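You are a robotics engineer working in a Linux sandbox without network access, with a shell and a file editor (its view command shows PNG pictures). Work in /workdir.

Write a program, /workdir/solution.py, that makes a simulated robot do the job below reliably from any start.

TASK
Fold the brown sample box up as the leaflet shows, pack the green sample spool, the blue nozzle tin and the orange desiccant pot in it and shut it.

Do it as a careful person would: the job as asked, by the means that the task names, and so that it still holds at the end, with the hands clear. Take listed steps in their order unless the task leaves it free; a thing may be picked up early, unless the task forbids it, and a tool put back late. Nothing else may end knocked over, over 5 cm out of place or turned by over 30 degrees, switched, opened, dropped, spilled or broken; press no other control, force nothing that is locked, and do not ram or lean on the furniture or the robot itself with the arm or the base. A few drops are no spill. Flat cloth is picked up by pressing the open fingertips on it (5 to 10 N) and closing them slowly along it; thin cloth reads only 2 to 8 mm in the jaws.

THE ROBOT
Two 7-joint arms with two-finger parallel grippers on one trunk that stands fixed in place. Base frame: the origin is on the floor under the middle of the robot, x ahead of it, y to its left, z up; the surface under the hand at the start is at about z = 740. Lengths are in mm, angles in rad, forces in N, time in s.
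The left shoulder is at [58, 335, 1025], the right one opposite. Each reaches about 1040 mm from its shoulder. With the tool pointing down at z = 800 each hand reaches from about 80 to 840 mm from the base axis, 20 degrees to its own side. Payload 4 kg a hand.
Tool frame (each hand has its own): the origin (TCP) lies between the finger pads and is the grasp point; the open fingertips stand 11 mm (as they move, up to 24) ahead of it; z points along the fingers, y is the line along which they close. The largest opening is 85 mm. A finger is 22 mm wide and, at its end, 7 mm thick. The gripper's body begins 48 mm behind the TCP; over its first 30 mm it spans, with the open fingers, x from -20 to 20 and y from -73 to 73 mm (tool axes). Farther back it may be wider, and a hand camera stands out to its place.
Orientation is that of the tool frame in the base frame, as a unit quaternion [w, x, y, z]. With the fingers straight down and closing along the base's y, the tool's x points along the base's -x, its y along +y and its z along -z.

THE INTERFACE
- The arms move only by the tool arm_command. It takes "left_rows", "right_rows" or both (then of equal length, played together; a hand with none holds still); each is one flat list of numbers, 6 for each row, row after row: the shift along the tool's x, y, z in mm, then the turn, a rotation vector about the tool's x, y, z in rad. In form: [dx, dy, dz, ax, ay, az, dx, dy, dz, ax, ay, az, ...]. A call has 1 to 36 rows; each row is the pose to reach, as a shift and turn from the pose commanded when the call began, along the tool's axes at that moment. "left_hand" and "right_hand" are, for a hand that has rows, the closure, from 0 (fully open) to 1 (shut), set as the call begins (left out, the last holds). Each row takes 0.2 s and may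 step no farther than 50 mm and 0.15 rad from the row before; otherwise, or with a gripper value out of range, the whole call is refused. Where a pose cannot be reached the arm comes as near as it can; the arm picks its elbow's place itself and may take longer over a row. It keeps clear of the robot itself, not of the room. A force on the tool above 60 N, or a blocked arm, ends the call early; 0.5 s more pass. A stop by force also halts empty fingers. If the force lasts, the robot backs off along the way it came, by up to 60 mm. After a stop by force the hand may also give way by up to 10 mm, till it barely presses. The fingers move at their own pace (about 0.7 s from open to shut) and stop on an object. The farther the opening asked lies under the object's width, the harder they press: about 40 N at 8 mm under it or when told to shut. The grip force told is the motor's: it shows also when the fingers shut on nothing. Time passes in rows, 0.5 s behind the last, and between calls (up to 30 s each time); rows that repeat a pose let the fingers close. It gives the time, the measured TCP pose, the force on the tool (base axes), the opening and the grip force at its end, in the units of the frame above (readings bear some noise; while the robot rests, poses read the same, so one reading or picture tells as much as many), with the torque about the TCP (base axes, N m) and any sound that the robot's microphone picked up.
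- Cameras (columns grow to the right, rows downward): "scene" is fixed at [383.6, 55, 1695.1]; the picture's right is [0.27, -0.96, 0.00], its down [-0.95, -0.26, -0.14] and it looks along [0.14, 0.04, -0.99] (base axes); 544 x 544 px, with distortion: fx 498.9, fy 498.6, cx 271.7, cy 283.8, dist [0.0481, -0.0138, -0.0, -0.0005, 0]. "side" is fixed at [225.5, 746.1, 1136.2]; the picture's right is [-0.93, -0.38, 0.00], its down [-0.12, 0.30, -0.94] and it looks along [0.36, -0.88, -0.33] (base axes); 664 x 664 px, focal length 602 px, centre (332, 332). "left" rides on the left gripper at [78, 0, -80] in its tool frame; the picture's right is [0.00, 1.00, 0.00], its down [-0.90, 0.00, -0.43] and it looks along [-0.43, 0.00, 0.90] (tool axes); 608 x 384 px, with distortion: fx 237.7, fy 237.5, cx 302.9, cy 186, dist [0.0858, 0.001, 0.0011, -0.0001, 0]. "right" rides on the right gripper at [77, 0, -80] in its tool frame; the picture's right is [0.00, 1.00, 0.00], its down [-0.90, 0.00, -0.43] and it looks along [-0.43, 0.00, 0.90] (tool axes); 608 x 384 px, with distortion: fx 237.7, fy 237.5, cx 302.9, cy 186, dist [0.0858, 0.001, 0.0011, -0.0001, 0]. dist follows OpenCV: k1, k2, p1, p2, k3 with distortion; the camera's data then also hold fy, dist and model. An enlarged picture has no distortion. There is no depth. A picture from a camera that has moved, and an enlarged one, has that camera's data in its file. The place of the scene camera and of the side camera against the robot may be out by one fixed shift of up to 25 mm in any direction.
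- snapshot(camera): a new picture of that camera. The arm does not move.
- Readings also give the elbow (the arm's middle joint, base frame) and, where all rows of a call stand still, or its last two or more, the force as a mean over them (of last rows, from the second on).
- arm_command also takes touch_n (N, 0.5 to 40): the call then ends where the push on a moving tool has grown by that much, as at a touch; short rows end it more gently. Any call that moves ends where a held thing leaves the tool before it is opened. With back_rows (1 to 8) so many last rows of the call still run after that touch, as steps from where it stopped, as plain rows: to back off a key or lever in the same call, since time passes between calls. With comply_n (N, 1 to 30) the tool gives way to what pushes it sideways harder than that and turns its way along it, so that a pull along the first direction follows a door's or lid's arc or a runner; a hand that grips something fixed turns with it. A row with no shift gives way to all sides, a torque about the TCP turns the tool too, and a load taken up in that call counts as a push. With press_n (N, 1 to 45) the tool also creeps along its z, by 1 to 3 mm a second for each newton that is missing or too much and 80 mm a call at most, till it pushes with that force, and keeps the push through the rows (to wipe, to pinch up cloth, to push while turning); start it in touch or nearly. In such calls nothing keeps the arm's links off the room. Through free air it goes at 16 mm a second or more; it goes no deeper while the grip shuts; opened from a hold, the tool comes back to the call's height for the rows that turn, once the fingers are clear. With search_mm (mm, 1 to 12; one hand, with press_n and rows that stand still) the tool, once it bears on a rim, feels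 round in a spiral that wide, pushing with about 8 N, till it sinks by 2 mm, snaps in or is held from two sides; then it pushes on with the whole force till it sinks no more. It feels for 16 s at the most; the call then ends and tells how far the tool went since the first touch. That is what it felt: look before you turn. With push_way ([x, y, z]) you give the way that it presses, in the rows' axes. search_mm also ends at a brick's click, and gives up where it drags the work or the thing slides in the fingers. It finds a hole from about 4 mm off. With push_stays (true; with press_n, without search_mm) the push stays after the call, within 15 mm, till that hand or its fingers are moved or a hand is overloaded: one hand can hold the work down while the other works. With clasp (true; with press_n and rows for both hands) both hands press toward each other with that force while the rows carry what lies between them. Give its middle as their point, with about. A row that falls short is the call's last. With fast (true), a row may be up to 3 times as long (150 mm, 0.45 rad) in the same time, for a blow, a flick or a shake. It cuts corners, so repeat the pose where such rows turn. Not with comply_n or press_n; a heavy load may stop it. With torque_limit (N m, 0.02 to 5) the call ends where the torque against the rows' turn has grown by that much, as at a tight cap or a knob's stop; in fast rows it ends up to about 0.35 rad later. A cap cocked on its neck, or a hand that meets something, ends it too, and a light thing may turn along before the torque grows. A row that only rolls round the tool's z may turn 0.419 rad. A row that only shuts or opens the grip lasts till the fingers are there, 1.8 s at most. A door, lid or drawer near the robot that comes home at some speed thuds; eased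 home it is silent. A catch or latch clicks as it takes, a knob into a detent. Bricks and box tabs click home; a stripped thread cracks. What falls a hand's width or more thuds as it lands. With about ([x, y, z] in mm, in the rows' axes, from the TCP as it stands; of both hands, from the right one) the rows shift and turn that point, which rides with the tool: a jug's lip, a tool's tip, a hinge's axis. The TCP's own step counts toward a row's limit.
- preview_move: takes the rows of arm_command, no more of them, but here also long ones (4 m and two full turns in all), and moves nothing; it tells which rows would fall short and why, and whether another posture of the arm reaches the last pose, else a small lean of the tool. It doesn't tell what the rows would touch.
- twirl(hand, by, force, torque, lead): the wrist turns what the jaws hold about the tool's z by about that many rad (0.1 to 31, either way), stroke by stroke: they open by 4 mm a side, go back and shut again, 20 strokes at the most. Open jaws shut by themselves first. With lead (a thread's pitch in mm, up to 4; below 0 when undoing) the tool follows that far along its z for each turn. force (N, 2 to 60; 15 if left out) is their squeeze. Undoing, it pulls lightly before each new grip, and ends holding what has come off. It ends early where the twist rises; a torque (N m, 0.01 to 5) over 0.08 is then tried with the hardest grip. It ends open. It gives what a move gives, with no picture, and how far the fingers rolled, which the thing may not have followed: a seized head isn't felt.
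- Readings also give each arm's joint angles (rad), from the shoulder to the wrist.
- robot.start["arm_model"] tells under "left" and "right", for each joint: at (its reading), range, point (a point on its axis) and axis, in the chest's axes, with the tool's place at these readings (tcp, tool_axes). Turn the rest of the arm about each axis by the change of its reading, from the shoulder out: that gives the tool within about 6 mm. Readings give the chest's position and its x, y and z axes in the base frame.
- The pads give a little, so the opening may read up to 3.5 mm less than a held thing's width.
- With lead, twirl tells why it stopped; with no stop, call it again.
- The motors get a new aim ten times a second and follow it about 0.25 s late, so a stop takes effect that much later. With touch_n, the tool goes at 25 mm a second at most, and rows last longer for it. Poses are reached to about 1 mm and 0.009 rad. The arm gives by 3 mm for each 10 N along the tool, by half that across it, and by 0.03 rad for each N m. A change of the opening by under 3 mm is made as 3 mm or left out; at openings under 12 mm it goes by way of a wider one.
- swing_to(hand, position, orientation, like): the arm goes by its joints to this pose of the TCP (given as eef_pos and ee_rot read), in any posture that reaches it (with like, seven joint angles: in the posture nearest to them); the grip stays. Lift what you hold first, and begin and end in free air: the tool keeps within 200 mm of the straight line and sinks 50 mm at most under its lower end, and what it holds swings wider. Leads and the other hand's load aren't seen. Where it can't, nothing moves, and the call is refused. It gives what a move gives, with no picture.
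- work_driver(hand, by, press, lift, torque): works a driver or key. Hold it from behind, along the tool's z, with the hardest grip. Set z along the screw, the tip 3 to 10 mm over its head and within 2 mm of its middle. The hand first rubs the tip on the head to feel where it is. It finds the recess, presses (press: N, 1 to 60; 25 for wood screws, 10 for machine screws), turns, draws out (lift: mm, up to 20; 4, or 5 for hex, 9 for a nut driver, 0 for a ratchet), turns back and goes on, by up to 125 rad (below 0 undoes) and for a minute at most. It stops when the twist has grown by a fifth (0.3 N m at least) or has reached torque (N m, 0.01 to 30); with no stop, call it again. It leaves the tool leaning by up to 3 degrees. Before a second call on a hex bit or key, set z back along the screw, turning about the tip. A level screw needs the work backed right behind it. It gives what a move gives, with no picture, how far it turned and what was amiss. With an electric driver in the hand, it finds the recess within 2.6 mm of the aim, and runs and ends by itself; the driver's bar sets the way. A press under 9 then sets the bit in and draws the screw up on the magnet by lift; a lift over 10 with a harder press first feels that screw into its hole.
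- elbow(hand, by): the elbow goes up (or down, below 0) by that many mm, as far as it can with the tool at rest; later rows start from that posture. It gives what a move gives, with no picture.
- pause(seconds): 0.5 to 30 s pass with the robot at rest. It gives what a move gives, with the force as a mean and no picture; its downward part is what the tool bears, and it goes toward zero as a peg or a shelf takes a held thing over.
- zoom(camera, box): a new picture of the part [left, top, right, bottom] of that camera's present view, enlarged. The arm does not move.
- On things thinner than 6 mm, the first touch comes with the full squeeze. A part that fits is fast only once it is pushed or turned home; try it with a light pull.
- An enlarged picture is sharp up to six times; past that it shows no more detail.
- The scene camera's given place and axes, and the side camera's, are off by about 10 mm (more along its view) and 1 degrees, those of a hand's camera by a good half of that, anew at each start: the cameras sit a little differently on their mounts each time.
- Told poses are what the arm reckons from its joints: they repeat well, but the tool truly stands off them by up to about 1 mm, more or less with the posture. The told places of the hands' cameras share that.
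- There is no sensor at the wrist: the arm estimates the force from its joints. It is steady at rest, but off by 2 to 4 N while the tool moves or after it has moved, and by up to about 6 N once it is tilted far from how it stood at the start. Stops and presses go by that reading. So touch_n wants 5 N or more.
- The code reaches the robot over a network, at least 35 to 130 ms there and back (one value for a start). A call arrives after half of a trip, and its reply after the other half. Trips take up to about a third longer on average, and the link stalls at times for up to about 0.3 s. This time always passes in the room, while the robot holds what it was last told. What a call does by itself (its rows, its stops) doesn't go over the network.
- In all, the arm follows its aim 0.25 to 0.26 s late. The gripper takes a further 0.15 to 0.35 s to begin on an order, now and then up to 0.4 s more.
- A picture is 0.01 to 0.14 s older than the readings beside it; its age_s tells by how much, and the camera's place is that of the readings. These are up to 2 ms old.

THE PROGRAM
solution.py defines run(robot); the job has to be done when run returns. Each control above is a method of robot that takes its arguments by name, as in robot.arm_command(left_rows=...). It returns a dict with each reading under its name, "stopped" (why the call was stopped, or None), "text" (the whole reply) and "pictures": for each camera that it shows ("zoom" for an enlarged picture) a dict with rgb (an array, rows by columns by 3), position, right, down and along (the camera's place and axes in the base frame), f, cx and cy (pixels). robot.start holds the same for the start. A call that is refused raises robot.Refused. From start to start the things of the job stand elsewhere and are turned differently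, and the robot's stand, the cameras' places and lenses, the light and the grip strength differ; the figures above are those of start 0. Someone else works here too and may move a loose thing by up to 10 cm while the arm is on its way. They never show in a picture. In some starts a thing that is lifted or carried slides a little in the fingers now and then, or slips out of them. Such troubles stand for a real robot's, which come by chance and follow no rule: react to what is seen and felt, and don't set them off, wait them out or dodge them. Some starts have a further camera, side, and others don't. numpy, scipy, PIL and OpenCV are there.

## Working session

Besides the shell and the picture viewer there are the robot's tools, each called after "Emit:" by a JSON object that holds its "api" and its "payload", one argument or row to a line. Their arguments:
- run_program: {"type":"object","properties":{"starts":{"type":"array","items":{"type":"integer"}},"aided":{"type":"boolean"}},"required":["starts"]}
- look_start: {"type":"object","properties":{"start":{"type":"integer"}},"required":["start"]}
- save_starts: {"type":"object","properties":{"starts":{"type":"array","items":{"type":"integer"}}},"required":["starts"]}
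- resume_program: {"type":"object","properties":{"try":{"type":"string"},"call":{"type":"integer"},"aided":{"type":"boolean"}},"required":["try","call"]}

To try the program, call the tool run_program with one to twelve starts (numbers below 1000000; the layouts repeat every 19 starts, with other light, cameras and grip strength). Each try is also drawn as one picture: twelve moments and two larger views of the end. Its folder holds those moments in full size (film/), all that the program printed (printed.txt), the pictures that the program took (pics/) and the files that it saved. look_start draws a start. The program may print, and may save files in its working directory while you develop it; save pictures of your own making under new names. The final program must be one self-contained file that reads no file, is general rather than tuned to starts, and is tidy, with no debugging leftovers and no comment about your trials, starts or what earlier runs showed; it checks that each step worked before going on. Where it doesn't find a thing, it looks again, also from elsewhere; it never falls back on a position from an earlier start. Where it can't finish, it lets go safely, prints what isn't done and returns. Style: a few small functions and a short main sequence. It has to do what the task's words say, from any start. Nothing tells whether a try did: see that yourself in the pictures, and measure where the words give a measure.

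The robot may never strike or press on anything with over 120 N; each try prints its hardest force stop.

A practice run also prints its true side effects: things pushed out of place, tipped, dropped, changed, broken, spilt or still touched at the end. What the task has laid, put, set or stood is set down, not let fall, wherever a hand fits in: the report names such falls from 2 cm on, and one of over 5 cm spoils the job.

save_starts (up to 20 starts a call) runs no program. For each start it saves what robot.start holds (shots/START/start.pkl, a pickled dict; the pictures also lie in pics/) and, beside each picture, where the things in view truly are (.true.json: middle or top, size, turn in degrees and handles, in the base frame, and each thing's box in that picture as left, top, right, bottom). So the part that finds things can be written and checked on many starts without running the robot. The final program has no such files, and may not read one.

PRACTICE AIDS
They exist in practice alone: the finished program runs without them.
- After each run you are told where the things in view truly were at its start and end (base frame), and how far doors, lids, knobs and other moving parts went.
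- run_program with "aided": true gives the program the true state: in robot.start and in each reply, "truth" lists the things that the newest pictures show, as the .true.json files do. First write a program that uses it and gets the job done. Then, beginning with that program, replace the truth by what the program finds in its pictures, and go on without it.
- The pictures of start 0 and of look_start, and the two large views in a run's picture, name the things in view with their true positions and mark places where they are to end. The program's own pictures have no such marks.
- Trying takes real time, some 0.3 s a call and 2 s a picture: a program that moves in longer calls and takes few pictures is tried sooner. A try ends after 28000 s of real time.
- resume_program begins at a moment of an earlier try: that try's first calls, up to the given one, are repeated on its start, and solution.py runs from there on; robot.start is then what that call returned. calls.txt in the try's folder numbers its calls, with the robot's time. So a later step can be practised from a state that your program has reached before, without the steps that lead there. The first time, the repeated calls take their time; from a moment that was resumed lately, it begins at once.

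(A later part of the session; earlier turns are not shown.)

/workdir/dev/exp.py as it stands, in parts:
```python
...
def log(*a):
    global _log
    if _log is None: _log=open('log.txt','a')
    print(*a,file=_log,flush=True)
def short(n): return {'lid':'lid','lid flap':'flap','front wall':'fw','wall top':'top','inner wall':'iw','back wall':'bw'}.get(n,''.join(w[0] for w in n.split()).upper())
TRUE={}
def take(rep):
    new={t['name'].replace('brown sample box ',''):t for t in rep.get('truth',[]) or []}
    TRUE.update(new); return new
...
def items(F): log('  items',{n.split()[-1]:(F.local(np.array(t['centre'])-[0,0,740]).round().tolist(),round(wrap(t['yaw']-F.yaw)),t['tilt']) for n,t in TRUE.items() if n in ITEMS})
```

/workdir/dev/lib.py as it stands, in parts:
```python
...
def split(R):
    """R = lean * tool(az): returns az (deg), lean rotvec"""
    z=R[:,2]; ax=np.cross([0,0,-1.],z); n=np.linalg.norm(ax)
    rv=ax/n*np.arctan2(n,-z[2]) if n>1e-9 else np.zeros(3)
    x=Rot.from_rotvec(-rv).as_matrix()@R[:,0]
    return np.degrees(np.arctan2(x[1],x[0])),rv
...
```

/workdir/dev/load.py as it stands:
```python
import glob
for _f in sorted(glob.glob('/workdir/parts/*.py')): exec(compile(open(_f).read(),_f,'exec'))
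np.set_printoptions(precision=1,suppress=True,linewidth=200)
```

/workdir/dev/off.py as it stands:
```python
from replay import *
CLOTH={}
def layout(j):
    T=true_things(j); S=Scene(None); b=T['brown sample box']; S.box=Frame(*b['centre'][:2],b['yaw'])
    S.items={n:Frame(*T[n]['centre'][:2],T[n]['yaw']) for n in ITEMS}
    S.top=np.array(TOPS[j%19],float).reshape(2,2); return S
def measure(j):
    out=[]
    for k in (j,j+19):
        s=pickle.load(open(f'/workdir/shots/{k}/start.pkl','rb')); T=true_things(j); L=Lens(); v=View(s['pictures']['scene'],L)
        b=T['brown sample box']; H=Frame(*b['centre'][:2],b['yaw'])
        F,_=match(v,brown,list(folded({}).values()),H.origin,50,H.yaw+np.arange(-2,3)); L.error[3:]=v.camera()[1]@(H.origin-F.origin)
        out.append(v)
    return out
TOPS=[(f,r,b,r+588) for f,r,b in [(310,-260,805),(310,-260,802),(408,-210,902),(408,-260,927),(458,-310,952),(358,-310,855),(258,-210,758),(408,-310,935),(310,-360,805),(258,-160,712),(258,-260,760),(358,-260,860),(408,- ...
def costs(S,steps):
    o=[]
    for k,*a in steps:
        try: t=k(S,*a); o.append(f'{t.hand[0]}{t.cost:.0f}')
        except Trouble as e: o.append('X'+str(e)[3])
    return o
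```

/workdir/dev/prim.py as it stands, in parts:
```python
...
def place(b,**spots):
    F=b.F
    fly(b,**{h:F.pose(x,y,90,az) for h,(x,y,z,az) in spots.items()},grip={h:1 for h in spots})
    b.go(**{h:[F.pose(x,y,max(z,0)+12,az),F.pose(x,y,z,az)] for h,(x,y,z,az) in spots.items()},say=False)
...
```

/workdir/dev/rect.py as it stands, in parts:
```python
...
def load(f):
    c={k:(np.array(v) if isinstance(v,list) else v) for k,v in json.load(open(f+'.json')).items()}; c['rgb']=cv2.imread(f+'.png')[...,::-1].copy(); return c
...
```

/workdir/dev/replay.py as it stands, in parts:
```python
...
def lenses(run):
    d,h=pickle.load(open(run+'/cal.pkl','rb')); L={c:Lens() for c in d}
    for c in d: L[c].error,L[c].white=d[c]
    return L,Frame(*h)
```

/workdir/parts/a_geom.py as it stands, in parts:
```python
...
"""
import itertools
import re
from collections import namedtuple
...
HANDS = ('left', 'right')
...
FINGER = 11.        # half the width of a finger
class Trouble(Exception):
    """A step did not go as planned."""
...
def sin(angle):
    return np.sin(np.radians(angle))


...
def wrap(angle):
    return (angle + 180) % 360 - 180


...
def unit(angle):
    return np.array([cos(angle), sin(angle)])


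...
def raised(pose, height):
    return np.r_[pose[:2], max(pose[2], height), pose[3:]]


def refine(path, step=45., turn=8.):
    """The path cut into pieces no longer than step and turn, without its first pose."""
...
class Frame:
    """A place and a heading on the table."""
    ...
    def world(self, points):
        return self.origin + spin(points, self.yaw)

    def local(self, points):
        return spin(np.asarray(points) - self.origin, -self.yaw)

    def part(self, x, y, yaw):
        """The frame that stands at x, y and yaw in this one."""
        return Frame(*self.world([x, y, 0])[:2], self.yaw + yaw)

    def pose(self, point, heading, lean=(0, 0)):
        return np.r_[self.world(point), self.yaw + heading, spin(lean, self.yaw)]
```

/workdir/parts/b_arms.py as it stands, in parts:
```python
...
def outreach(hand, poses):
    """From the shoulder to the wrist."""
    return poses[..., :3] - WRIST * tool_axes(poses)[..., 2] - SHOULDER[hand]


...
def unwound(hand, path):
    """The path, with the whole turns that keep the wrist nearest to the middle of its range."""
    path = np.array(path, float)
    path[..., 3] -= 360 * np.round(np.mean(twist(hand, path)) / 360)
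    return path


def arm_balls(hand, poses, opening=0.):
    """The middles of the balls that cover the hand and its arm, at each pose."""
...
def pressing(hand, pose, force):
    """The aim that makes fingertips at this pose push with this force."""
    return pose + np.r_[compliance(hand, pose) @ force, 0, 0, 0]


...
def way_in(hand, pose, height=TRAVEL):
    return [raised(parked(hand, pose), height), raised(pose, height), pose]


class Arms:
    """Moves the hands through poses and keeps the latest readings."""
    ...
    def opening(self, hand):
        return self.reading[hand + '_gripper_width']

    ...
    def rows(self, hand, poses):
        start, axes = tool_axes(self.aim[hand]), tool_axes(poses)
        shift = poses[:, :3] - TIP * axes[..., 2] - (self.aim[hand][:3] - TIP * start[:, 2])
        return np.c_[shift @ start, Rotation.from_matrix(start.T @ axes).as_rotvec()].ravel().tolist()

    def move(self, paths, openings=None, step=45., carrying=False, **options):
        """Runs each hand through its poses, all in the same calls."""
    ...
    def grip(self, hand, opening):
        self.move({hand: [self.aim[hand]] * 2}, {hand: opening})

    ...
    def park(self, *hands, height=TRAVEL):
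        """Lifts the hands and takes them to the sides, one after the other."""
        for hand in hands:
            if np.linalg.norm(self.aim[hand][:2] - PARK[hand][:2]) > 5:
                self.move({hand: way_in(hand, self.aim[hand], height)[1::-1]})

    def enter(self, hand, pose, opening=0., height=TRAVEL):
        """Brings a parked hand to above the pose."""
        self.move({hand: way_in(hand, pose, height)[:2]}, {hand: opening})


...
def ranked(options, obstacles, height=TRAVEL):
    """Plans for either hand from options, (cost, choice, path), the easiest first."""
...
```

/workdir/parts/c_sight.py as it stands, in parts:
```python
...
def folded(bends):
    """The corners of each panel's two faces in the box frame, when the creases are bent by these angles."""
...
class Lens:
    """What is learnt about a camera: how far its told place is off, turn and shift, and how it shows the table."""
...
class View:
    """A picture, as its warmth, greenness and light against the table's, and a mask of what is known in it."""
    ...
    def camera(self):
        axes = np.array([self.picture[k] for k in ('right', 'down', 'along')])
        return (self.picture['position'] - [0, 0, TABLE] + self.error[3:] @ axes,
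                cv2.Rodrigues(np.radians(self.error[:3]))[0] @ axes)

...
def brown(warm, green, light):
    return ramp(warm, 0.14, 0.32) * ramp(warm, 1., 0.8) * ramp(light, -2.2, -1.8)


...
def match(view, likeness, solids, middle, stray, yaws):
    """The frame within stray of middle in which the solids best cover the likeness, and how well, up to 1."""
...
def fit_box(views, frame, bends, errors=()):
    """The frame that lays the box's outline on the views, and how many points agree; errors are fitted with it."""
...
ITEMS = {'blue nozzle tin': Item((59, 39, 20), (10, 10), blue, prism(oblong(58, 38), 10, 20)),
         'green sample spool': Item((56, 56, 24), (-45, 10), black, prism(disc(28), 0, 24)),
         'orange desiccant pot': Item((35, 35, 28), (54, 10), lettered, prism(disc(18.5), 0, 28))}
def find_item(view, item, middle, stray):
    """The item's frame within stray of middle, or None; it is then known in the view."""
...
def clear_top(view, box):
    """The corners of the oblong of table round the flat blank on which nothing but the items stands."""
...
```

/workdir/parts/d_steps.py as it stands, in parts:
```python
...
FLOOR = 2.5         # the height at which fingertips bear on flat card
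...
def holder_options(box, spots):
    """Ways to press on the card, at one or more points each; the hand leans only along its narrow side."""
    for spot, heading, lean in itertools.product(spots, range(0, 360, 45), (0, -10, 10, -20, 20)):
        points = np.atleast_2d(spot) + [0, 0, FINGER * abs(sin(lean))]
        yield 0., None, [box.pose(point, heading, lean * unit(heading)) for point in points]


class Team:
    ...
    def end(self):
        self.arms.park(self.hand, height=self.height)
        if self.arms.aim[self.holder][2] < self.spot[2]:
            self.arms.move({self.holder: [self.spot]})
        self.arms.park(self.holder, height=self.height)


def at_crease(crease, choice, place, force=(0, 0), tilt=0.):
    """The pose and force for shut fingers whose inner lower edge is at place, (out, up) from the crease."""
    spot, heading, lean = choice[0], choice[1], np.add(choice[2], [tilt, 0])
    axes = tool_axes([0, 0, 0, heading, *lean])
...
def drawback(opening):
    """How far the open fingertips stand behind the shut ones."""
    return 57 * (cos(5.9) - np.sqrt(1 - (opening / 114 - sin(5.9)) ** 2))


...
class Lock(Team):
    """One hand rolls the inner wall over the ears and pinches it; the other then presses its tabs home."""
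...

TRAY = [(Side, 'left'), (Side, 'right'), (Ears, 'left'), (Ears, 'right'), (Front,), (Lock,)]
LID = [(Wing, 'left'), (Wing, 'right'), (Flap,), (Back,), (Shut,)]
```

```bash
cd /workdir && git init -q . 2>/dev/null; printf 'runs\nshots\nstart*\n__pycache__\n' > .gitignore; mv parts/c_zscene.py /tmp/; cat >> parts/c_sight.py <<'E'


def fit_bends(view, frame, bends, aims):
    """The bends, on the way from those given to the aims, or off it, with which the box best covers the card."""
    card = 2 * brown(*cv2.split(view.tones)) - 1

    def score(change):
        cover = view.cover(frame, folded({**bends, **change}).values())
        return np.vdot(card, cover) - 2 * sum(abs(change[name] - aims[name]) for name in aims)

    best = max(({name: bends.get(name, 0) * (1 - t) + aims[name] * t for name in aims} for t in np.linspace(0, 1, 13)), key=score)
    for name in [*aims] * min(len(aims), 2):
        best = max(({**best, name: bend} for bend in range(aims[name] % 3, 115, 3)), key=score)
    return {**bends, **best}
E
cat > parts/c_zscene.py <<'E'
# ---------------------------------------------------------------- the scene

class Scene:
    """Where the box and the items are, how the box is folded, and where the table is clear."""

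    def __init__(self, arms):
        self.arms, self.lenses = arms, {camera: Lens() for camera in ('scene', *HANDS)}
        self.box, self.bends, self.items, self.top = Frame(520, 0, 0), {}, {}, None

    def view(self, camera):
        return View(self.arms.robot.snapshot(camera=camera)['pictures'][camera], self.lenses[camera])

    def close_up(self, wide):
        """The box, enlarged out of the scene camera's view."""
        pixels = wide.pixels(self.box.world(np.vstack([self.corners(), self.corners() * [1, 1, 0]])))
        half = min(np.ptp(pixels, axis=0).max() / 2 + 22, len(wide.known) / 2 - 1)
        middle = np.clip((pixels.min(0) + pixels.max(0)) / 2, half, len(wide.known) - half)
        reply = self.arms.robot.zoom(camera='scene', box=np.r_[middle - half, middle + half].astype(int).tolist())
        return View(reply['pictures']['zoom'], self.lenses['scene'])

    def hand_views(self, hand, target):
        """Pictures of a place from two spots and from opposite sides, which tell the hand camera's errors."""
        toward = target[:2] - SHOULDER[hand][:2]
        spot = SHOULDER[hand][:2] + toward * min(1, 580 / np.linalg.norm(toward))
        now, views = self.arms.aim[hand][3], []
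        poses = sorted((unwound(hand, np.r_[spot, 260, self.box.yaw + heading, 0, 0]) for heading in (0, 180)),
                       key=lambda pose: abs(pose[3] - now))
        for pose in [poses[0] - [170, 0, 0, 0, 0, 0]] + poses:
            self.arms.move({hand: [pose] * 3}, {hand: 85})
            views.append(self.view(hand))
        self.arms.park(hand)
        return views

    def corners(self):
        return np.concatenate(list(folded(self.bends).values()), 1).reshape(-1, 3)

    def locate(self, view, stray, turn, bends=None):
        """The box's frame as this view shows it, near where it was, or None."""
        bends = {**self.bends, **(bends or {})}
        frame, score = match(view, brown, folded(bends).values(), self.box.origin, stray,
                             self.box.yaw + np.arange(-turn, turn + 1, 4))
        return fit_box([view], frame, bends)[0] if score > 0.3 else None

    def survey(self):
        """Finds the flat blank, and on it the errors of all cameras; then the items and the clear part of the table."""
        for _ in range(3):
            wide = self.view('scene')
            rough = self.box = self.locate(wide, 300, 180) or self.box
            close = self.close_up(wide)
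            views = [view for hand in HANDS for view in self.hand_views(hand, rough.world([0, 90, 0]))]
            self.box = self.locate(views[1], 300, 180) or rough
            self.lenses['scene'].error[3:] += wide.camera()[1] @ (self.box.origin - rough.origin)
            self.box, _ = fit_box([close] + views, self.box, {}, [lens.error for lens in self.lenses.values()])
            if all(fit_box([view], self.box, {})[0].near(self.box, 5) for view in (close, views[2], views[5])):
                self.find_items(wide, self.box.world([0, 55, 0]), 400)
                self.top = clear_top(wide, self.box)
                return self.look()
            self.lenses = {camera: Lens() for camera in self.lenses}
        raise Trouble('the flat box is not to be found')

    def find_items(self, view, middle, stray):
        found = {name: find_item(view, item, middle, stray) for name, item in ITEMS.items()}
        self.items = {name: frame for name, frame in found.items() if frame}

    def look(self, aims={}):
        """Finds the box and the items afresh, and how far the creases named in aims have come toward them."""
        wide = self.view('scene')
        box = self.locate(wide, 130, 24, aims) or self.locate(wide, 350, 180, aims)
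        if not box:
            raise Trouble('the box is out of sight')
        self.box, close = box, None
        close = self.close_up(wide)
        self.box, _ = fit_box([close], self.box, {**self.bends, **aims})
        if aims:
            self.bends = fit_bends(close, self.box, self.bends, aims)
            self.box, _ = fit_box([close], self.box, self.bends)
        self.find_items(wide, np.r_[self.top.mean(0), 0], np.ptp(self.top, axis=0).max() / 2)

    def confirm(self):
        """Makes sure, with a hand about to come down, that the box is still in its place."""
        box = self.locate(self.view('scene'), 130, 12)
        if box and not box.near(self.box, 8):
            raise Trouble('the box has been moved')

    def packed(self, name):
        return name in self.items and all(abs(self.box.local(self.items[name].origin)[:2]) < (75, 52))

    def obstacles(self, but=None):
        """Balls that cover the loose items, and a huge one for all that stands behind the clear part of the table."""
        balls = [[*frame.world([x, 0, size[2] / 2]), size[1] / 2 + 2]
                 for name, frame in self.items.items() if name != but and not self.packed(name)
                 for size in [ITEMS[name].size] for x in np.unique(np.array([-0.7, 0.7]) * (size[0] - size[1]))]
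        return np.array(balls + [[self.top[1, 0] + 9000, 0, 0, 9000]])

    def brink(self, point):
        """Whether a finger that feels along the table toward this point might catch on something."""
        (front, right), (_, left) = self.top
        return abs(point[0] - front) < 10 or not right + 32 < point[1] < left - 32

    def passable(self, frames):
        """Whether the box can slide through these frames without running into anything."""
        hull = cv2.convexHull(np.float32(self.corners()[:, :2]))
        (_, right), (back, left) = self.top

        def room(frame):
            x, y, _ = frame.world(np.c_[hull[:, 0], 0 * hull[:, 0, 0]]).T
            return np.array([back - x.max(), y.min() - right, left - y.max()] + [
                -cv2.pointPolygonTest(hull, frame.local(ball[:3])[:2], True) - ball[3] for ball in self.obstacles()[:-1]])

        return np.all([room(frame) for frame in frames] >= np.minimum(room(self.box) - 1, 8))
E
python - <<'E'
s=open('/workdir/parts/a_geom.py').read()
s=s.replace('''    def pose(self, point''','''    def near(self, other, mm):
        """Whether no part of the box would lie much farther apart than this in the two frames."""
        return np.linalg.norm(self.origin - other.origin) + 2 * abs(wrap(self.yaw - other.yaw)) < mm

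    def pose(self, point''').replace('import itertools\n','import copy\nimport itertools\n')
open('/workdir/parts/a_geom.py','w').write(s)
s=open('/workdir/parts/d_steps.py').read()
s=s.replace('''        self.arms.park(self.holder, height=self.height)

''','''        self.arms.park(self.holder, height=self.height)

    def done(self):
        return all(abs(self.scene.bends[name] - bend) < 16 for name, bend in self.bends.items())

''',1)
s=s[:s.index('TRAY = [')].rstrip()+'\n'
open('/workdir/parts/d_steps.py','w').write(s)
E
cat > parts/e_main.py <<'E'
# ---------------------------------------------------------------- moving things

class Solo:
    """A step for one hand.  Making it plans it."""
    bends = {}

    def __init__(self, scene, options, but=None):
        self.scene, self.arms = scene, scene.arms
        self.cost, self.hand, self.choice, self.path, _ = ranked(options, scene.obstacles(but))[0]

    def end(self):
        self.arms.park(self.hand)


def grasp(frame, size, heading, lean, height=0.):
    """The pose and opening of jaws that hold an item standing in this frame, at this height."""
    width = size[heading % 180 == 0]
    up = 5 + FINGER * abs(sin(lean)) - drawback(width)
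    aside = (up - size[2] / 2) * np.tan(np.radians(lean))
    return frame.pose([*aside * unit(heading), up + height], heading, lean * unit(heading)), width


def walls(box):
    """Small balls that cover the tray's walls."""
    corners = [(44, 69), (91.5, 66), (91.5, -66), (-91.5, -66), (-91.5, 66), (-44, 69)]
    rim = refine(np.pad(corners, [(0, 0), (0, 4)]), 8)[:, :3]
    return np.array([[*box.world(point + [0, 0, z]), 3] for point in rim for z in (10, 25, 40)])


class Pack(Solo):
    """Picks an item up and sets it down at its place in the tray."""

    def __init__(self, scene, name):
        self.name, self.item, (size, place, _, _) = name, scene.items[name], ITEMS[name]
        obstacles, options = np.vstack([scene.obstacles(name), walls(scene.box)]), []
        for heading, lean, turn in itertools.product(range(0, 360, 15), (0, -12, 12, -24, 24), (0, 180)):
            if size[0] == size[1] or heading % 90 == 0:
                goal = scene.box.part(*place, turn + (90 if size[0] != size[1] else -heading))
                (pick, width), (put, _) = grasp(self.item, size, heading, lean), grasp(goal, size, heading, lean, 3)
                put[3] = pick[3] + wrap(put[3] - pick[3])
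                room = min(gap(arm_balls('left', np.array([pick, raised(pick, 30)]), width + slack), obstacles[:, :3], obstacles[:, 3])
                           for slack in (0, 22))
                path = [pick, pick + [0, 0, 49, 0, 0, 0], put + [0, 0, 46, 0, 0, 0], put]
                options.append((abs(put[3] - pick[3]) / 90 + max(0, 8 - room) * 2, width, path))
        super().__init__(scene, options, name)

    def begin(self):
        """Hovers over the item and aims by the hand's own camera."""
        self.arms.enter(self.hand, self.path[0], self.choice + 22)
        self.arms.move({self.hand: [self.path[1]] * 2})
        item = find_item(self.scene.view(self.hand), ITEMS[self.name], self.item.origin, 14)
        if not item or not item.near(Frame(*self.item.origin[:2], item.yaw), 14):
            raise Trouble(f'the {self.name} has been moved')
        self.path[:2, :3] += item.origin - self.item.origin

    def work(self):
        pick, up, over, put = self.path
        self.arms.move({self.hand: [up, pick]})
        self.arms.grip(self.hand, self.choice - 6)
        if abs(self.arms.opening(self.hand) - self.choice + 1) > 4:
            raise Trouble(f'the {self.name} is not in the fingers')
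        self.arms.move({self.hand: [up, over, put + [0, 0, 8, 0, 0, 0], put]}, step=30, carrying=True)

    def end(self):
        self.arms.grip(self.hand, self.choice + 12)
        super().end()

    def done(self):
        return self.scene.packed(self.name)


class Slide(Solo):
    """Slides the box through these frames: the tray by its front wall, the flat blank under the fingertips."""

    def __init__(self, scene, frames):
        self.goal, self.tray = frames[-1], scene.bends.get('inner wall', 0) > 70
        if self.tray:
            options = [(0., None, [frame.pose([0, -65.6, 15], heading) for frame in frames]) for heading in (0, 180)]
        else:
            options = holder_options(scene.box, [[scene.box.local(frame.world([0, 35, FLOOR])) for frame in frames]])
        super().__init__(scene, options)

    def begin(self):
        self.arms.enter(self.hand, self.path[0], 30 * self.tray)
        self.arms.move({self.hand: [raised(self.path[0], 60)]})
        self.scene.confirm()

    def work(self):
        self.arms.move({self.hand: [raised(self.path[0], 12), self.path[0]]})
        self.arms.grip(self.hand, 0)
        self.scene.box = self.goal
        path = [pressing(self.hand, pose, [0, 0, 0 if self.tray else -15]) for pose in self.path]
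        self.arms.move({self.hand: path + [self.path[-1]]}, step=20, carrying=True)

    def end(self):
        self.arms.grip(self.hand, 30 * self.tray)
        super().end()

    def done(self):
        return self.scene.box.near(self.goal, 30)


def route(box, x, y, yaw):
    """Frames that lead from the box's to this one, turning about the middle of the open box."""
    start, goal = box.part(0, 100, 0), Frame(x, y, box.yaw + wrap(yaw - box.yaw)).part(0, 100, 0)
    way = np.linspace([*start.origin[:2], start.yaw], [*goal.origin[:2], goal.yaw], 16)
    return [Frame(*values).part(0, -100, 0) for values in way]


def blank_routes(scene):
    """Ways to drag the blank a little, each with what speaks against it."""
    for shift in itertools.product(range(-120, 61, 20), range(-120, 121, 30)):
        x, y = scene.box.origin[:2] + shift
        if x > scene.top[0, 0] + 95:
            yield 10 * any(shift) + np.hypot(*shift) / 12 + np.hypot(x - 480, y) / 15, route(scene.box, x, y, scene.box.yaw)


def tray_routes(scene):
    """Ways to turn the tray so that its lid lies to the left, where both hands reach all of it."""
    for x, y, yaw in itertools.product(scene.top[0, 0] + np.arange(80, 300, 25), range(-140, 61, 25), (-12, 0)):
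        yield np.hypot(x - 490, y + 30) / 10, route(scene.box, x, y, yaw)


def make_room(scene, steps, routes):
    """Slides the box, if that helps, to where these steps are easiest."""
    trial, rated = copy.copy(scene), []
    for cost, frames in sorted(routes(scene), key=lambda option: option[0]):
        if len(rated) < 4 and scene.passable(frames):
            trial.box = frames[-1]
            trial.items = {name: frame for name, frame in scene.items.items() if not scene.packed(name)}
            try:
                cost += Slide(scene, frames).cost / 2 + sum(kind(trial, *details).cost for kind, *details in steps)
                rated.append((cost, frames))
            except Trouble:
                pass
    if not rated:
        raise Trouble('there is no place where the hands can do that')
    frames = min(rated, key=lambda option: option[0])[1]
    if not frames[-1].near(scene.box, 1):
        attempt(scene, Slide(scene, frames))


# ---------------------------------------------------------------- the job

TRAY = [(Side, 'left'), (Side, 'right'), (Ears, 'left'), (Ears, 'right'), (Front,), (Lock,)]
LID = [(Wing, 'left'), (Wing, 'right'), (Flap,), (Back,), (Shut,)]


def attempt(scene, step):
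    """Does a step, clears the hands and looks whether it has worked."""
    try:
        step.begin()
        step.work()
    except Trouble as trouble:
        print(f'{type(step).__name__}: {trouble}')
    step.end()
    scene.look(step.bends)
    return step.done()


def work_through(scene, steps):
    for kind, *details in steps:
        if not any(attempt(scene, kind(scene, *details)) for _ in range(4)):
            raise Trouble(f'step "{kind.__name__} {" ".join(details)}" keeps failing')


def run(robot):
    arms = Arms(robot)
    scene = Scene(arms)
    try:
        arms.park(*HANDS)
        scene.survey()
        make_room(scene, TRAY, blank_routes)
        work_through(scene, TRAY)
        work_through(scene, [(Pack, name) for name in ITEMS])
        make_room(scene, LID, tray_routes)
        work_through(scene, LID)
        print('The box is packed and shut.')
    except Trouble as trouble:
        print(f'Not done: {trouble}')
E
cat > /tmp/t.py <<'E'
import sys; sys.path.insert(0,'/workdir/dev')
import load
from off import *
def att(scene,step): print('   ->',step.goal.origin[:2],round(step.goal.yaw),step.hand,round(step.cost),end=''); scene.box=step.goal
load.attempt=att
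for j in range(19):
    S=layout(j); t=time.time(); print(j,S.box.origin[:2],S.box.yaw,end='')
    try:
        make_room(S,TRAY,blank_routes); print('',*costs(S,TRAY),f'{time.time()-t:.0f}s',end=' | ')
        S.bends={**Lock.bends,**{f'{h} {p}':88 for h in HANDS for p in ('side','front ear','back ear')}}
        print(*costs(S,[(Pack,n) for n in ITEMS]),end='')
        S.items={}; t=time.time(); make_room(S,LID,tray_routes); print('',*costs(S,LID),f'{time.time()-t:.0f}s',flush=True)
    except Trouble as e: print(e)
E
python /tmp/t.py
```

```text
0 [439.  18.] -63.0 l8 r6 l9 r9 r13 l24 17s | r3 l3 r4   -> [490. -40.] 0 left 3 r12 l10 l11 l27 l35 5s
1 [498.  44.] -94.0 l10 r7 l10 r10 l14 r21 15s | r3 l3 r3   -> [490. -40.] 0 left 3 r12 l10 l11 l27 l35 5s
2 [543.  23.] -74.0 l8 r7 l10 r16 r15 r19 15s | r3 l8 r10   -> [488. -40.] 0 left 3 r12 l10 l11 l27 l35 6s
3 [520.  38.] -109.0 l13 r8 l10 r10 l15 r22 15s | r4 l3 r4   -> [488. -40.] 0 left 3 r12 l10 l11 l27 l35 5s
4 [580. -11.] -98.0 l7 r8 l11 r10 l15 l19 13s | r4 l3 r9   -> [538. -40.] 0 left 3 r13 l13 l12 l31 l35 5s
5 [512. -54.] -69.0 l8 r7 l9 r10 r16 l23 14s | r3 l3 r3   -> [488. -40.] 0 right 3 r12 l10 l11 l27 l35 5s
6 [473.  43.] -88.0 l7 r8 l10 r10 r14 r20 16s | r3 l3 r3   -> [488. -40.] 0 left 3 r12 l10 l11 l27 l35 5s
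7 [601.  -5.] -81.0 l9 r7 l11 r11 r16 r20 15s | r3 l3 r3   -> [488. -40.] 0 left 3 r12 l10 l11 l27 l35 6s
8 [595.  10.] 0.0   -> [555.  10.] 0 left 3 r14 l19 r13 l24 r11 r20 28s | r4 l3 l3   -> [490. -90.] -12 right 3 r13 l13 l11 l27 l35 23s
9 [507. 125.] -20.0   -> [467. 125.] -20 left 2 r10 r8 l12 l16 r20 r19 18s | l3 l2 l3   -> [488. -40.] 0 right 3 r12 r24 l11 l27 l35 7s
10 [417.   4.] -88.0   -> [477.   4.] -88 left 3 l7 r7 l10 r10 l14 l20 18s | r4 l3 r3   -> [488. -40.] 0 left 3 r12 l10 l11 l27 l35 5s
11 [530. -15.] -107.0 l7 r8 l10 r10 r15 l19 19s | r3 l3 r3   -> [488. -40.] 0 left 3 r12 l10 l11 l27 l35 5s
12 [520.  80.] -94.0 l7 r8 l10 r10 l14 r21 14s | r3 l3 r3   -> [488. -40.] 0 left 3 r12 l10 l11 l27 l35 4s
13 [610.  81.] 90.0there is no place where the hands can do that
14 [509.  13.] -95.0   -> [489.  13.] -95 left 3 l7 r7 l10 r10 l14 r21 16s | r3 l3 r3   -> [488. -40.] 0 left 3 r12 l10 l11 l27 l35 5s
15 [565.  90.] -135.0 l7 r11 l15 r10 l14 l19 14s | r6 l3 r3   -> [488. -40.] 0 left 4 r12 l10 l11 l27 l35 5s
16 [452. -24.] 71.0 r7 l6 r9 l9 r11 r21 24s | r3 l3 r3   -> [488. -40.] 0 right 3 r12 l10 l11 l27 l35 6s
17 [584. 142.] -89.0 l9 r8 l10 r13 r16 r21 18s | l3 l3 r7   -> [488. -40.] 0 left 3 r12 l10 l11 l27 l35 5s
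18 [546. 101.] -88.0   -> [486.  71.] -88 left 3 l7 r7 l10 r10 l14 r20 22s | r4 l3 r3   -> [488. -40.] 0 left 3 r12 l10 l11 l27 l35 5s
```

```bash
cd /workdir && df -h . | tail -1 && python - <<'E'
s=open('/workdir/parts/e_main.py').read()
s=s.replace("range(-120, 61, 20)","range(-180, 61, 20)").replace("np.hypot(x - 490, y + 30) / 10","np.hypot(x - min(490, scene.top[1, 0] - 270), y + 30) / 10")
open('/workdir/parts/e_main.py','w').write(s)
E
sed -i 's/for j in range(19)/for j in (9,13)/' /tmp/t.py; python /tmp/t.py
cat > dev/trace.py <<'E'
"""Runs the real program with logging against the truth (when aided)."""
import load
from exp import *
import time,traceback,json
N=[0]; LAST={}
def tb():
    b=TRUE.get('brown sample box'); return b and Frame(*b['centre'][:2],b['yaw'])
NAMES={'lid flap':'flap','left lid wing':'left wing','right lid wing':'right wing'}
def true_bends(): return {NAMES.get(n,n):t['now'] for n,t in TRUE.items() if 'now' in t}
class Robot:
    def __init__(s,r): s.r=r; s.start=r.start; s.Refused=r.Refused; take(r.start); s.clock=0; s.n=0
    def __getattr__(s,name):
        def f(**k):
            r=getattr(s.r,name)(**k); s.n+=1; LAST['new']=take(r) if name in('snapshot','zoom') else {}; s.clock=r.get('clock',s.clock)
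            if name in('snapshot','zoom'): c='zoom' if name=='zoom' else k['camera']; LAST[c]=r['pictures'][c]; LAST[c+'_new']=LAST['new']
            h=re.findall('heard:.*',r['text'])
            if r.get('stopped') or h or 'short by' in r['text']: log(f"   t{s.clock:.0f} #{s.n}",(r['stopped'] or '')[:90],h,re.findall('.*short by.*',r['text']))
            return r
        return f
def pack(p): return {**p,'rgb':cv2.imencode('.png',p['rgb'])[1]}
def state(S): return dict(box=np.r_[S.box.origin[:2],S.box.yaw],bends=dict(S.bends),top=S.top,items={n:np.r_[f.origin[:2],f.yaw] for n,f in S.items.items()},lenses={c:(l.error.copy(),l.white) for c,l in S.lenses.items()},aim={h:a.copy() for h,a in S.arms.aim.items()})
def install():
    look=Scene.look
    def look2(S,aims={}):
        before=state(S); t=time.time()
        try: look(S,aims)
        finally:
            R=S.arms.robot; T=tb(); B=true_bends(); new=set(LAST.get('scene_new',{}))|set(LAST.get('zoom_new',{})); new={NAMES.get(n,n) for n in new}
            pickle.dump(dict(before=before,after=state(S),aims=aims,wide=pack(LAST['scene']),close=pack(LAST['zoom']),true=dict(TRUE),new=new),open(f'look{R.n:03d}.pkl','wb'))
            d=lambda f,g:np.r_[g.local(f.origin)[:2],wrap(f.yaw-g.yaw)]
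            msg=f'  look t{R.clock:.0f} #{R.n} box {np.r_[S.box.origin[:2],S.box.yaw]}'
            if T: msg+=f' err {d(S.box,T)} '+' '.join(f"{short(n)}={B[n]:.0f}"+(f'~{S.bends[n]:.0f}' if n in aims else '') for n in B if n in aims or (abs(B[n])>1.5 and abs(B[n]-LAST.get('B',{}).get(n,0))>4))
            else: msg+=' '+' '.join(f'{short(n)}~{S.bends[n]:.0f}' for n in aims)
            LAST['B']=B
            for n in ITEMS:
                f=S.items.get(n); t=TRUE.get(n)
                if not f: msg+=f' NO {n[-4:]}'
                elif t and np.linalg.norm(f.origin[:2]-t['centre'][:2])>5: msg+=f" {n[-4:]} off {f.origin[:2]-t['centre'][:2]}"
                if t and t.get('tilt',0)>10: msg+=f" {n[-4:]} tilt {t['tilt']}"
            log(msg)
    Scene.look=look2
    att=load.attempt
    def att2(S,step):
        log(type(step).__name__,getattr(step,'name',''),step.hand,f'{step.cost:.0f}',step.choice if step.choice is not None else '')
        ok=att(S,step)
        if not ok: log('  NOT DONE')
        if isinstance(step,Pack) and tb() and step.name in TRUE: log('   at',tb().local(np.array(TRUE[step.name]['centre'])-[0,0,740]))
        return ok
    load.attempt=att2
    fi=load.find_item
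    def fi2(view,item,middle,stray):
        f=fi(view,item,middle,stray)
        if stray<20:
            n=[n for n in ITEMS if ITEMS[n] is item][0]; t=TRUE.get(n)
            log('   hover',f and (round(f.score,2),f.origin[:2]-middle[:2]),t and f and f.origin[:2]-t['centre'][:2])
        return f
    load.find_item=fi2
    load.print=lambda *a:log('  !',*a)
def traced(robot):
    install()
    try: load.run(Robot(robot))
    except Exception: log(traceback.format_exc())
def restore(robot,run,n):
    """The scene as it was after look n of that run."""
    install(); d=pickle.load(open(glob.glob(f'/workdir/runs/{run}*/look{n:03d}.pkl')[0],'rb'))['after']
    robot.start=dict(robot.pause(seconds=0.5)); R=Robot(robot); R.n=n+1; A=Arms(R); A.aim=d['aim']; S=Scene(A)
    S.box=Frame(*d['box']); S.bends=d['bends']; S.top=d['top']; S.items={n:Frame(*v) for n,v in d['items'].items()}
    for c,(e,w) in d['lenses'].items(): S.lenses[c].error,S.lenses[c].white=e,w
    return S
E
mv dev/trace.py dev/tracer.py; cat > solution.py <<'E'
import sys; sys.path.insert(0,'/workdir/dev')
from tracer import traced as run
E
python -c "import solution"; git add -A >/dev/null; git commit -qm "scene, steps as classes, main"
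```

```text
/dev/vda        252G  2.4G   79G   3% /
9 [507. 125.] -20.0   -> [467. 125.] -20 left 2 r10 r8 l12 l16 r20 r19 21s | l3 l2 l3   -> [438. -40.] 0 right 3 r11 l10 l11 l27 l35 6s
13 [610.  81.] 90.0   -> [470. 141.] 90 left 3 r7 l6 r9 l9 l11 l38 61s | l3 l3 r5   -> [488. -40.] 0 left 4 r12 l10 l11 l27 l35 6sbash: git: command not found
bash: git: command not found
```

Emit:
{"api": "run_program", "payload": {
  "starts": [24],
  "aided": true
}}

```text
start 24: the program ran to its end; ended at 332 s after 151 calls; force stops 2, the hardest at 77 N; side effects: none; picture: runs/065_start24/film.png
truly, at the start (base frame, mm): brown sample box middle [512.0, -54.0, 741.0], turned -69.0 degrees; green sample spool middle [559.0, 197.0, 752.0], turned 22.0 degrees; brown sample box inside top [513.0, -53.0, 743.0], turned -69.0 degrees; blue nozzle tin middle [422.0, -258.0, 750.0], turned -37.0 degrees; orange desiccant pot middle [642.0, -249.0, 754.0], turned -116.0 degrees; brown sample box right front ear middle [466.0, -191.0, 741.0], turned to -0.0 degrees (shut 90.0, open 0.0); brown sample box left side middle [472.0, 51.0, 741.0], turned to 0.0 degrees (shut 90.0, open 0.0); brown sample box left back ear middle [555.0, 82.0, 741.0], turned to 0.0 degrees (shut 90.0, open 0.0); brown sample box left front ear middle [387.0, 19.0, 741.0], turned to -0.0 degrees (shut 90.0, open 0.0); brown sample box right side middle [551.0, -159.0, 741.0], turned to 0.0 degrees (shut 90.0, open 0.0); brown sample box wall top middle [405.0, -94.0, 741.0], turned to -0.0 degrees (shut 90.0, open 0.0); brown sample box front wall middle [428.0, -86.0, 741.0], turned to -0.0 degrees (shut 90.0, open 0.0); brown sample box inner wall middle [383.0,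 -102.0, 741.0], turned to -0.0 degrees (shut 90.0, open 0.0); brown sample box left lid wing middle [641.0, 104.0, 741.0], turned to 0.0 degrees (shut 90.0, open 0.0); brown sample box right back ear middle [634.0, -127.0, 741.0], turned to 0.0 degrees (shut 90.0, open 0.0); brown sample box back wall middle [596.0, -22.0, 741.0], turned to -0.0 degrees (shut 90.0, open 0.0)
truly, at the end (base frame, mm): brown sample box middle [510.0, -54.0, 741.0], turned -70.0 degrees; green sample spool middle [559.0, 197.0, 752.0], turned 22.0 degrees; brown sample box inside top [512.0, -53.0, 743.0], turned -70.0 degrees; blue nozzle tin middle [422.0, -258.0, 750.0], turned -37.0 degrees; orange desiccant pot middle [642.0, -249.0, 754.0], turned -116.0 degrees; yellow cloth middle [613.0, 479.0, 758.0], its own corners [[541.0, 550.0, 743.0], [611.0, 472.0, 743.0], [738.0, 434.0, 743.0], [544.0, 466.0, 743.0]], 25% lying open; brown sample box right front ear middle [468.0, -146.0, 767.0], turned to 76.7 degrees (shut 90.0, open 0.0); brown sample box inner wall middle [413.0, -90.0, 798.0], turned to 23.8 degrees (shut 90.0, open 0.0); brown sample box wall top middle [418.0, -88.0, 775.0], turned to 8.9 degrees (shut 90.0, open 0.0); brown sample box right side middle [544.0, -144.0, 762.0], turned to 76.6 degrees (shut 90.0, open 0.0); brown sample box front wall middle [432.0, -83.0, 757.0], turned to 48.1 degrees (shut 90.0, open 0.0); brown sample box left side middle [476.0, 36.0, 762.0], turned to 77.8 degrees (shut 90.0, open 0.0); planet carrier middle [669.0, -596.0, 758.0], turned -81.0 degrees; brown sample box right back ear middle [602.0, -99.0, 767.0], turned to 76.7 degrees (shut 90.0, open 0.0); brown sample box left front ear middle [418.0, -12.0, 767.0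], turned to 76.1 degrees (shut 90.0, open 0.0); brown sample box left back ear middle [550.0, 39.0, 766.0], turned to 79.4 degrees (shut 90.0, open 0.0)
truly, parts that move: brown sample box right front ear turns from 90 (shut) to 0 (open) degrees: -0 at the start, -27.9 to 133.5 on the way, 76.7 at the end; brown sample box left side turns from 90 (shut) to 0 (open) degrees: 0 at the start, 0 to 146.6 on the way, 77.8 at the end; brown sample box left back ear turns from 90 (shut) to 0 (open) degrees: 0 at the start, -28.1 to 137.6 on the way, 79.4 at the end; brown sample box left front ear turns from 90 (shut) to 0 (open) degrees: -0 at the start, -28.2 to 131.2 on the way, 76.1 at the end; brown sample box right side turns from 90 (shut) to 0 (open) degrees: 0 at the start, 0 to 146.4 on the way, 76.6 at the end; brown sample box wall top turns from 90 (shut) to 0 (open) degrees: -0 at the start, -0.1 to 22.9 on the way, 8.9 at the end; brown sample box front wall turns from 90 (shut) to 0 (open) degrees: -0 at the start, -0.1 to 88.7 on the way, 48.1 at the end; brown sample box inner wall turns from 90 (shut) to 0 (open) degrees: -0 at the start, -0 to 48.5 on the way, 23.8 at the end
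```

```bash
cd /workdir && cat $(ls -td runs/* | head -1)/log.txt
```

```text
  look t34 #22 box [510.9 -54.5 -69.2] err [ 0.1 -1.2 -0.2] 
Side  left 8 (0, 0, (0, 0))
  look t90 #41 box [511.  -54.1 -69.2] err [-0.3 -1.  -0.2] LS=85~88 LBE=-12 LFE=-12
Side  right 7 (0, 0, (0, 0))
  look t132 #60 box [511.1 -54.  -69.3] err [-0.4 -0.9 -0.3] RFE=-12 RS=85~85 RBE=-12
Ears  left 9 (90, (0, 0))
  look t173 #76 box [511.1 -54.1 -69.3] err [-0.3 -0.9 -0.3] LBE=80~88 LFE=75~88
Ears  right 10 (0, array([10.,  0.]))
  look t216 #92 box [510.8 -53.7 -69.3] err [ 0.2 -1.3 -0.3] RFE=77~88 RS=77 RBE=77~88
Front  right 16 (20, 0, (0, 0))
  look t260 #113 box [510.2 -54.4 -69.2] err [ 0.7 -2.2 -0.2] top=9~27 fw=49~49 iw=24~7
Lock  left 23 (-35, -90, -10)
   t282 #120  [] ["left hand out of reach, approached as far as the arm can: row 2 (row 2: the arm would meet the robot's body; short by 22.0 mm and 0.0 rad)"]
  ! Lock: a pose is out of reach
  look t289 #125 box [507.4 -55.9 -69.4] err [ 0.6 -0.9  0.6] top=9~27 fw=49~48 iw=24~6
  NOT DONE
Lock  left 23 (-35, -90, -10)
   t296 #129 stopped in row 4 (right hand): the force on the tool passed its limit at 71 N (the reading [] []
  ! Lock: stopped in row 4 (right hand): the force on the tool passed its limit at 71 N (the readings are from after the stop); the commanded pose is now the measured one
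  look t299 #132 box [508.8 -55.2 -69.4] err [ 0.1 -0.2  0.6] top=9~27 fw=49~48 iw=24~6
  NOT DONE
Lock  left 23 (-35, -90, -10)
   t312 #138  [] ["left hand out of reach, approached as far as the arm can: row 2 (row 2: the arm would meet the robot's body; short by 31.0 mm and 0.0 rad)"]
  ! Lock: a pose is out of reach
  look t319 #143 box [505.6 -57.  -69.6] err [ 0.8 -0.7  0.4] top=9~27 fw=48~48 iw=24~6
  NOT DONE
Lock  left 23 (-35, -90, -10)
   t327 #147 stopped in row 4 (right hand): the force on the tool passed its limit at 77 N (the reading [] []
  ! Lock: stopped in row 4 (right hand): the force on the tool passed its limit at 77 N (the readings are from after the stop); the commanded pose is now the measured one
  look t332 #151 box [509.4 -54.4 -69.4] err [ 0.2 -0.8  0.6] top=9~27 fw=48~48 iw=24~6
  NOT DONE
  ! Not done: step "Lock " keeps failing
```

```bash
cd /workdir && sed -n 112,124p runs/065_start24/calls.txt | cut -c1-200; cat > solution.py <<'E'
import sys; sys.path.insert(0,'/workdir/dev')
from tracer import *
def run(robot):
    S=restore(robot,'065',113); A=S.arms; h='left'
    first=True
    for hd in (111,180,-60,0):
      for z,lean in ((60,(-23,-9)),(10,(0,0))):
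        log('heading',hd,'z',z,'lean',lean)
        for y in (100,0,-100,-200):
            o=[]
            for x in (520,460,400,340,280):
                p=unwound(h,np.r_[x+333*sin(lean[0])*0,y,z,hd,lean]); rows=A.rows(h,refine(np.array([A.aim[h],*way_in(h,p,110)]),150,40))
                r=robot.preview_move(left_rows=rows); t=r['text']
                if first and 'short' in t: log(t[:700]); first=False
                w=outreach(h,p)+SHOULDER[h]
                o.append(f"{w[:2].round()}"+('B' if 'body' in t else 'S' if 'short by' in t else '.'))
            log('  ',*o)
E
```

```text
112 260.2 s snapshot
113 260.4 s zoom
114 266.8 s arm_command
115 270.5 s arm_command
116 272.2 s arm_command
117 272.2 s snapshot
118 273.7 s arm_command
119 280.0 s arm_command
120 281.7 s arm_command
121 285.0 s arm_command
122 285.8 s arm_command
123 288.7 s arm_command
124 288.8 s snapshot
```

Emit:
{"api": "resume_program", "payload": {
  "try": "065_start24",
  "call": 113,
  "aided": true
}}

```text
start 24: the program ran to its end; ended at 269 s after 161 calls; force stops 0; side effects: none; picture: runs/066_start24/film.png
truly, at the start (base frame, mm): brown sample box middle [512.0, -54.0, 741.0], turned -69.0 degrees; green sample spool middle [559.0, 197.0, 752.0], turned 22.0 degrees; brown sample box inside top [513.0, -53.0, 743.0], turned -69.0 degrees; blue nozzle tin middle [422.0, -258.0, 750.0], turned -37.0 degrees; orange desiccant pot middle [642.0, -249.0, 754.0], turned -116.0 degrees; brown sample box right front ear middle [466.0, -191.0, 741.0], turned to -0.0 degrees (shut 90.0, open 0.0); brown sample box left side middle [472.0, 51.0, 741.0], turned to 0.0 degrees (shut 90.0, open 0.0); brown sample box left back ear middle [555.0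, 82.0, 741.0], turned to 0.0 degrees (shut 90.0, open 0.0); brown sample box left front ear middle [387.0, 19.0, 741.0], turned to -0.0 degrees (shut 90.0, open 0.0); brown sample box right side middle [551.0, -159.0, 741.0], turned to 0.0 degrees (shut 90.0, open 0.0); brown sample box wall top middle [405.0, -94.0, 741.0], turned to -0.0 degrees (shut 90.0, open 0.0); brown sample box front wall middle [428.0, -86.0, 741.0], turned to -0.0 degrees (shut 90.0, open 0.0); brown sample box inner wall middle [383.0, -102.0, 741.0], turned to -0.0 degrees (shut 90.0, open 0.0); brown sample box left lid wing middle [641.0, 104.0, 741.0], turned to 0.0 degrees (shut 90.0, open 0.0); brown sample box right back ear middle [634.0, -127.0, 741.0], turned to 0.0 degrees (shut 90.0, open 0.0); brown sample box back wall middle [596.0, -22.0, 741.0], turned to -0.0 degrees (shut 90.0, open 0.0)
truly, at the end (base frame, mm): brown sample box middle [512.0, -53.0, 741.0], turned -69.0 degrees; green sample spool middle [559.0, 197.0, 752.0], turned 22.0 degrees; brown sample box inside top [513.0, -53.0, 743.0], turned -69.0 degrees; blue nozzle tin middle [422.0, -258.0, 750.0], turned -37.0 degrees; orange desiccant pot middle [642.0, -249.0, 754.0], turned -116.0 degrees; brown sample box right front ear middle [470.0, -146.0, 767.0], turned to 76.9 degrees (shut 90.0, open 0.0); yellow cloth middle [613.0, 479.0, 758.0], its own corners [[541.0, 550.0, 743.0], [611.0, 472.0, 743.0], [738.0, 434.0, 743.0], [544.0, 466.0, 743.0]], 25% lying open; brown sample box inner wall middle [416.0, -89.0, 798.0], turned to 23.9 degrees (shut 90.0, open 0.0); brown sample box wall top middle [420.0, -88.0, 776.0], turned to 9.0 degrees (shut 90.0, open 0.0); brown sample box right side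 middle [545.0, -144.0, 762.0], turned to 76.5 degrees (shut 90.0, open 0.0); brown sample box front wall middle [434.0, -82.0, 757.0], turned to 49.4 degrees (shut 90.0, open 0.0); brown sample box left side middle [478.0, 36.0, 762.0], turned to 77.8 degrees (shut 90.0, open 0.0); brown sample box left front ear middle [419.0, -12.0, 767.0], turned to 76.7 degrees (shut 90.0, open 0.0); brown sample box right back ear middle [604.0, -98.0, 767.0], turned to 76.8 degrees (shut 90.0, open 0.0); brown sample box left back ear middle [551.0, 40.0, 766.0], turned to 79.5 degrees (shut 90.0, open 0.0)
truly, parts that move: brown sample box right front ear turns from 90 (shut) to 0 (open) degrees: -0 at the start, -27.9 to 133.5 on the way, 76.9 at the end; brown sample box left side turns from 90 (shut) to 0 (open) degrees: 0 at the start, 0 to 146.6 on the way, 77.8 at the end; brown sample box left back ear turns from 90 (shut) to 0 (open) degrees: 0 at the start, -28.1 to 137.6 on the way, 79.5 at the end; brown sample box left front ear turns from 90 (shut) to 0 (open) degrees: -0 at the start, -28.2 to 131.2 on the way, 76.7 at the end; brown sample box right side turns from 90 (shut) to 0 (open) degrees: 0 at the start, 0 to 146.4 on the way, 76.5 at the end; brown sample box wall top turns from 90 (shut) to 0 (open) degrees: -0 at the start, -0.1 to 22.9 on the way, 9 at the end; brown sample box front wall turns from 90 (shut) to 0 (open) degrees: -0 at the start, -0.1 to 88.7 on the way, 49.4 at the end; brown sample box inner wall turns from 90 (shut) to 0 (open) degrees: -0 at the start, -0 to 48.5 on the way, 23.9 at the end
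```

```bash
cd /workdir && cat $(ls -td runs/* | head -1)/log.txt
```

```text
heading 111 z 60 lean (-23, -9)
left hand would fall short: row 10 (row 10: the arm would meet the robot's body; short by 10.0 mm and 0.0 rad; another posture of the arm reaches the last pose)
   [390.  49.]. [330.  49.]. [270.  49.]. [210.  49.]. [150.  49.]B
   [390. -51.]. [330. -51.]. [270. -51.]. [210. -51.]. [150. -51.]B
   [ 390. -151.]. [ 330. -151.]. [ 270. -151.]. [ 210. -151.]B [ 150. -151.]B
   [ 390. -251.]. [ 330. -251.]. [ 270. -251.]. [ 210. -251.]. [ 150. -251.]B
heading 111 z 10 lean (0, 0)
   [520. 100.]. [460. 100.]. [400. 100.]. [340. 100.]. [280. 100.].
   [520.   0.]. [460.   0.]. [400.   0.]. [340.   0.]. [280.   0.].
   [ 520. -100.]. [ 460. -100.]. [ 400. -100.]. [ 340. -100.]. [ 280. -100.].
   [ 520. -200.]. [ 460. -200.]. [ 400. -200.]. [ 340. -200.]. [ 280. -200.].
heading 180 z 60 lean (-23, -9)
   [390.  49.]. [330.  49.]. [270.  49.]. [210.  49.]B [150.  49.]B
   [390. -51.]. [330. -51.]. [270. -51.]. [210. -51.]B [150. -51.]B
   [ 390. -151.]S [ 330. -151.]S [ 270. -151.]S [ 210. -151.]S [ 150. -151.]S
   [ 390. -251.]S [ 330. -251.]S [ 270. -251.]S [ 210. -251.]S [ 150. -251.]B
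heading 180 z 10 lean (0, 0)
   [520. 100.]. [460. 100.]. [400. 100.]. [340. 100.]. [280. 100.].
   [520.   0.]. [460.   0.]. [400.   0.]. [340.   0.]. [280.   0.].
   [ 520. -100.]S [ 460. -100.]S [ 400. -100.]S [ 340. -100.]S [ 280. -100.]S
   [ 520. -200.]S [ 460. -200.]S [ 400. -200.]S [ 340. -200.]S [ 280. -200.]S
heading -60 z 60 lean (-23, -9)
   [390.  49.]. [330.  49.]. [270.  49.]. [210.  49.]. [150.  49.].
   [390. -51.]. [330. -51.]. [270. -51.]. [210. -51.]. [150. -51.].
   [ 390. -151.]. [ 330. -151.]. [ 270. -151.]. [ 210. -151.]. [ 150. -151.].
   [ 390. -251.]. [ 330. -251.]. [ 270. -251.]. [ 210. -251.]. [ 150. -251.].
heading -60 z 10 lean (0, 0)
   [520. 100.]. [460. 100.]. [400. 100.]. [340. 100.]. [280. 100.].
   [520.   0.]. [460.   0.]. [400.   0.]. [340.   0.]. [280.   0.].
   [ 520. -100.]. [ 460. -100.]. [ 400. -100.]. [ 340. -100.]. [ 280. -100.].
   [ 520. -200.]. [ 460. -200.]. [ 400. -200.]. [ 340. -200.]. [ 280. -200.].
heading 0 z 60 lean (-23, -9)
   [390.  49.]. [330.  49.]. [270.  49.]. [210.  49.]. [150.  49.].
   [390. -51.]. [330. -51.]. [270. -51.]. [210. -51.]. [150. -51.].
   [ 390. -151.]. [ 330. -151.]. [ 270. -151.]. [ 210. -151.]. [ 150. -151.].
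   [ 390. -251.]. [ 330. -251.]. [ 270. -251.]. [ 210. -251.]. [ 150. -251.].
heading 0 z 10 lean (0, 0)
   [520. 100.]. [460. 100.]. [400. 100.]. [340. 100.]. [280. 100.].
   [520.   0.]. [460.   0.]. [400.   0.]. [340.   0.]. [280.   0.].
   [ 520. -100.]. [ 460. -100.]. [ 400. -100.]. [ 340. -100.]. [ 280. -100.].
   [ 520. -200.]. [ 460. -200.]. [ 400. -200.]. [ 340. -200.]. [ 280. -200.].
```

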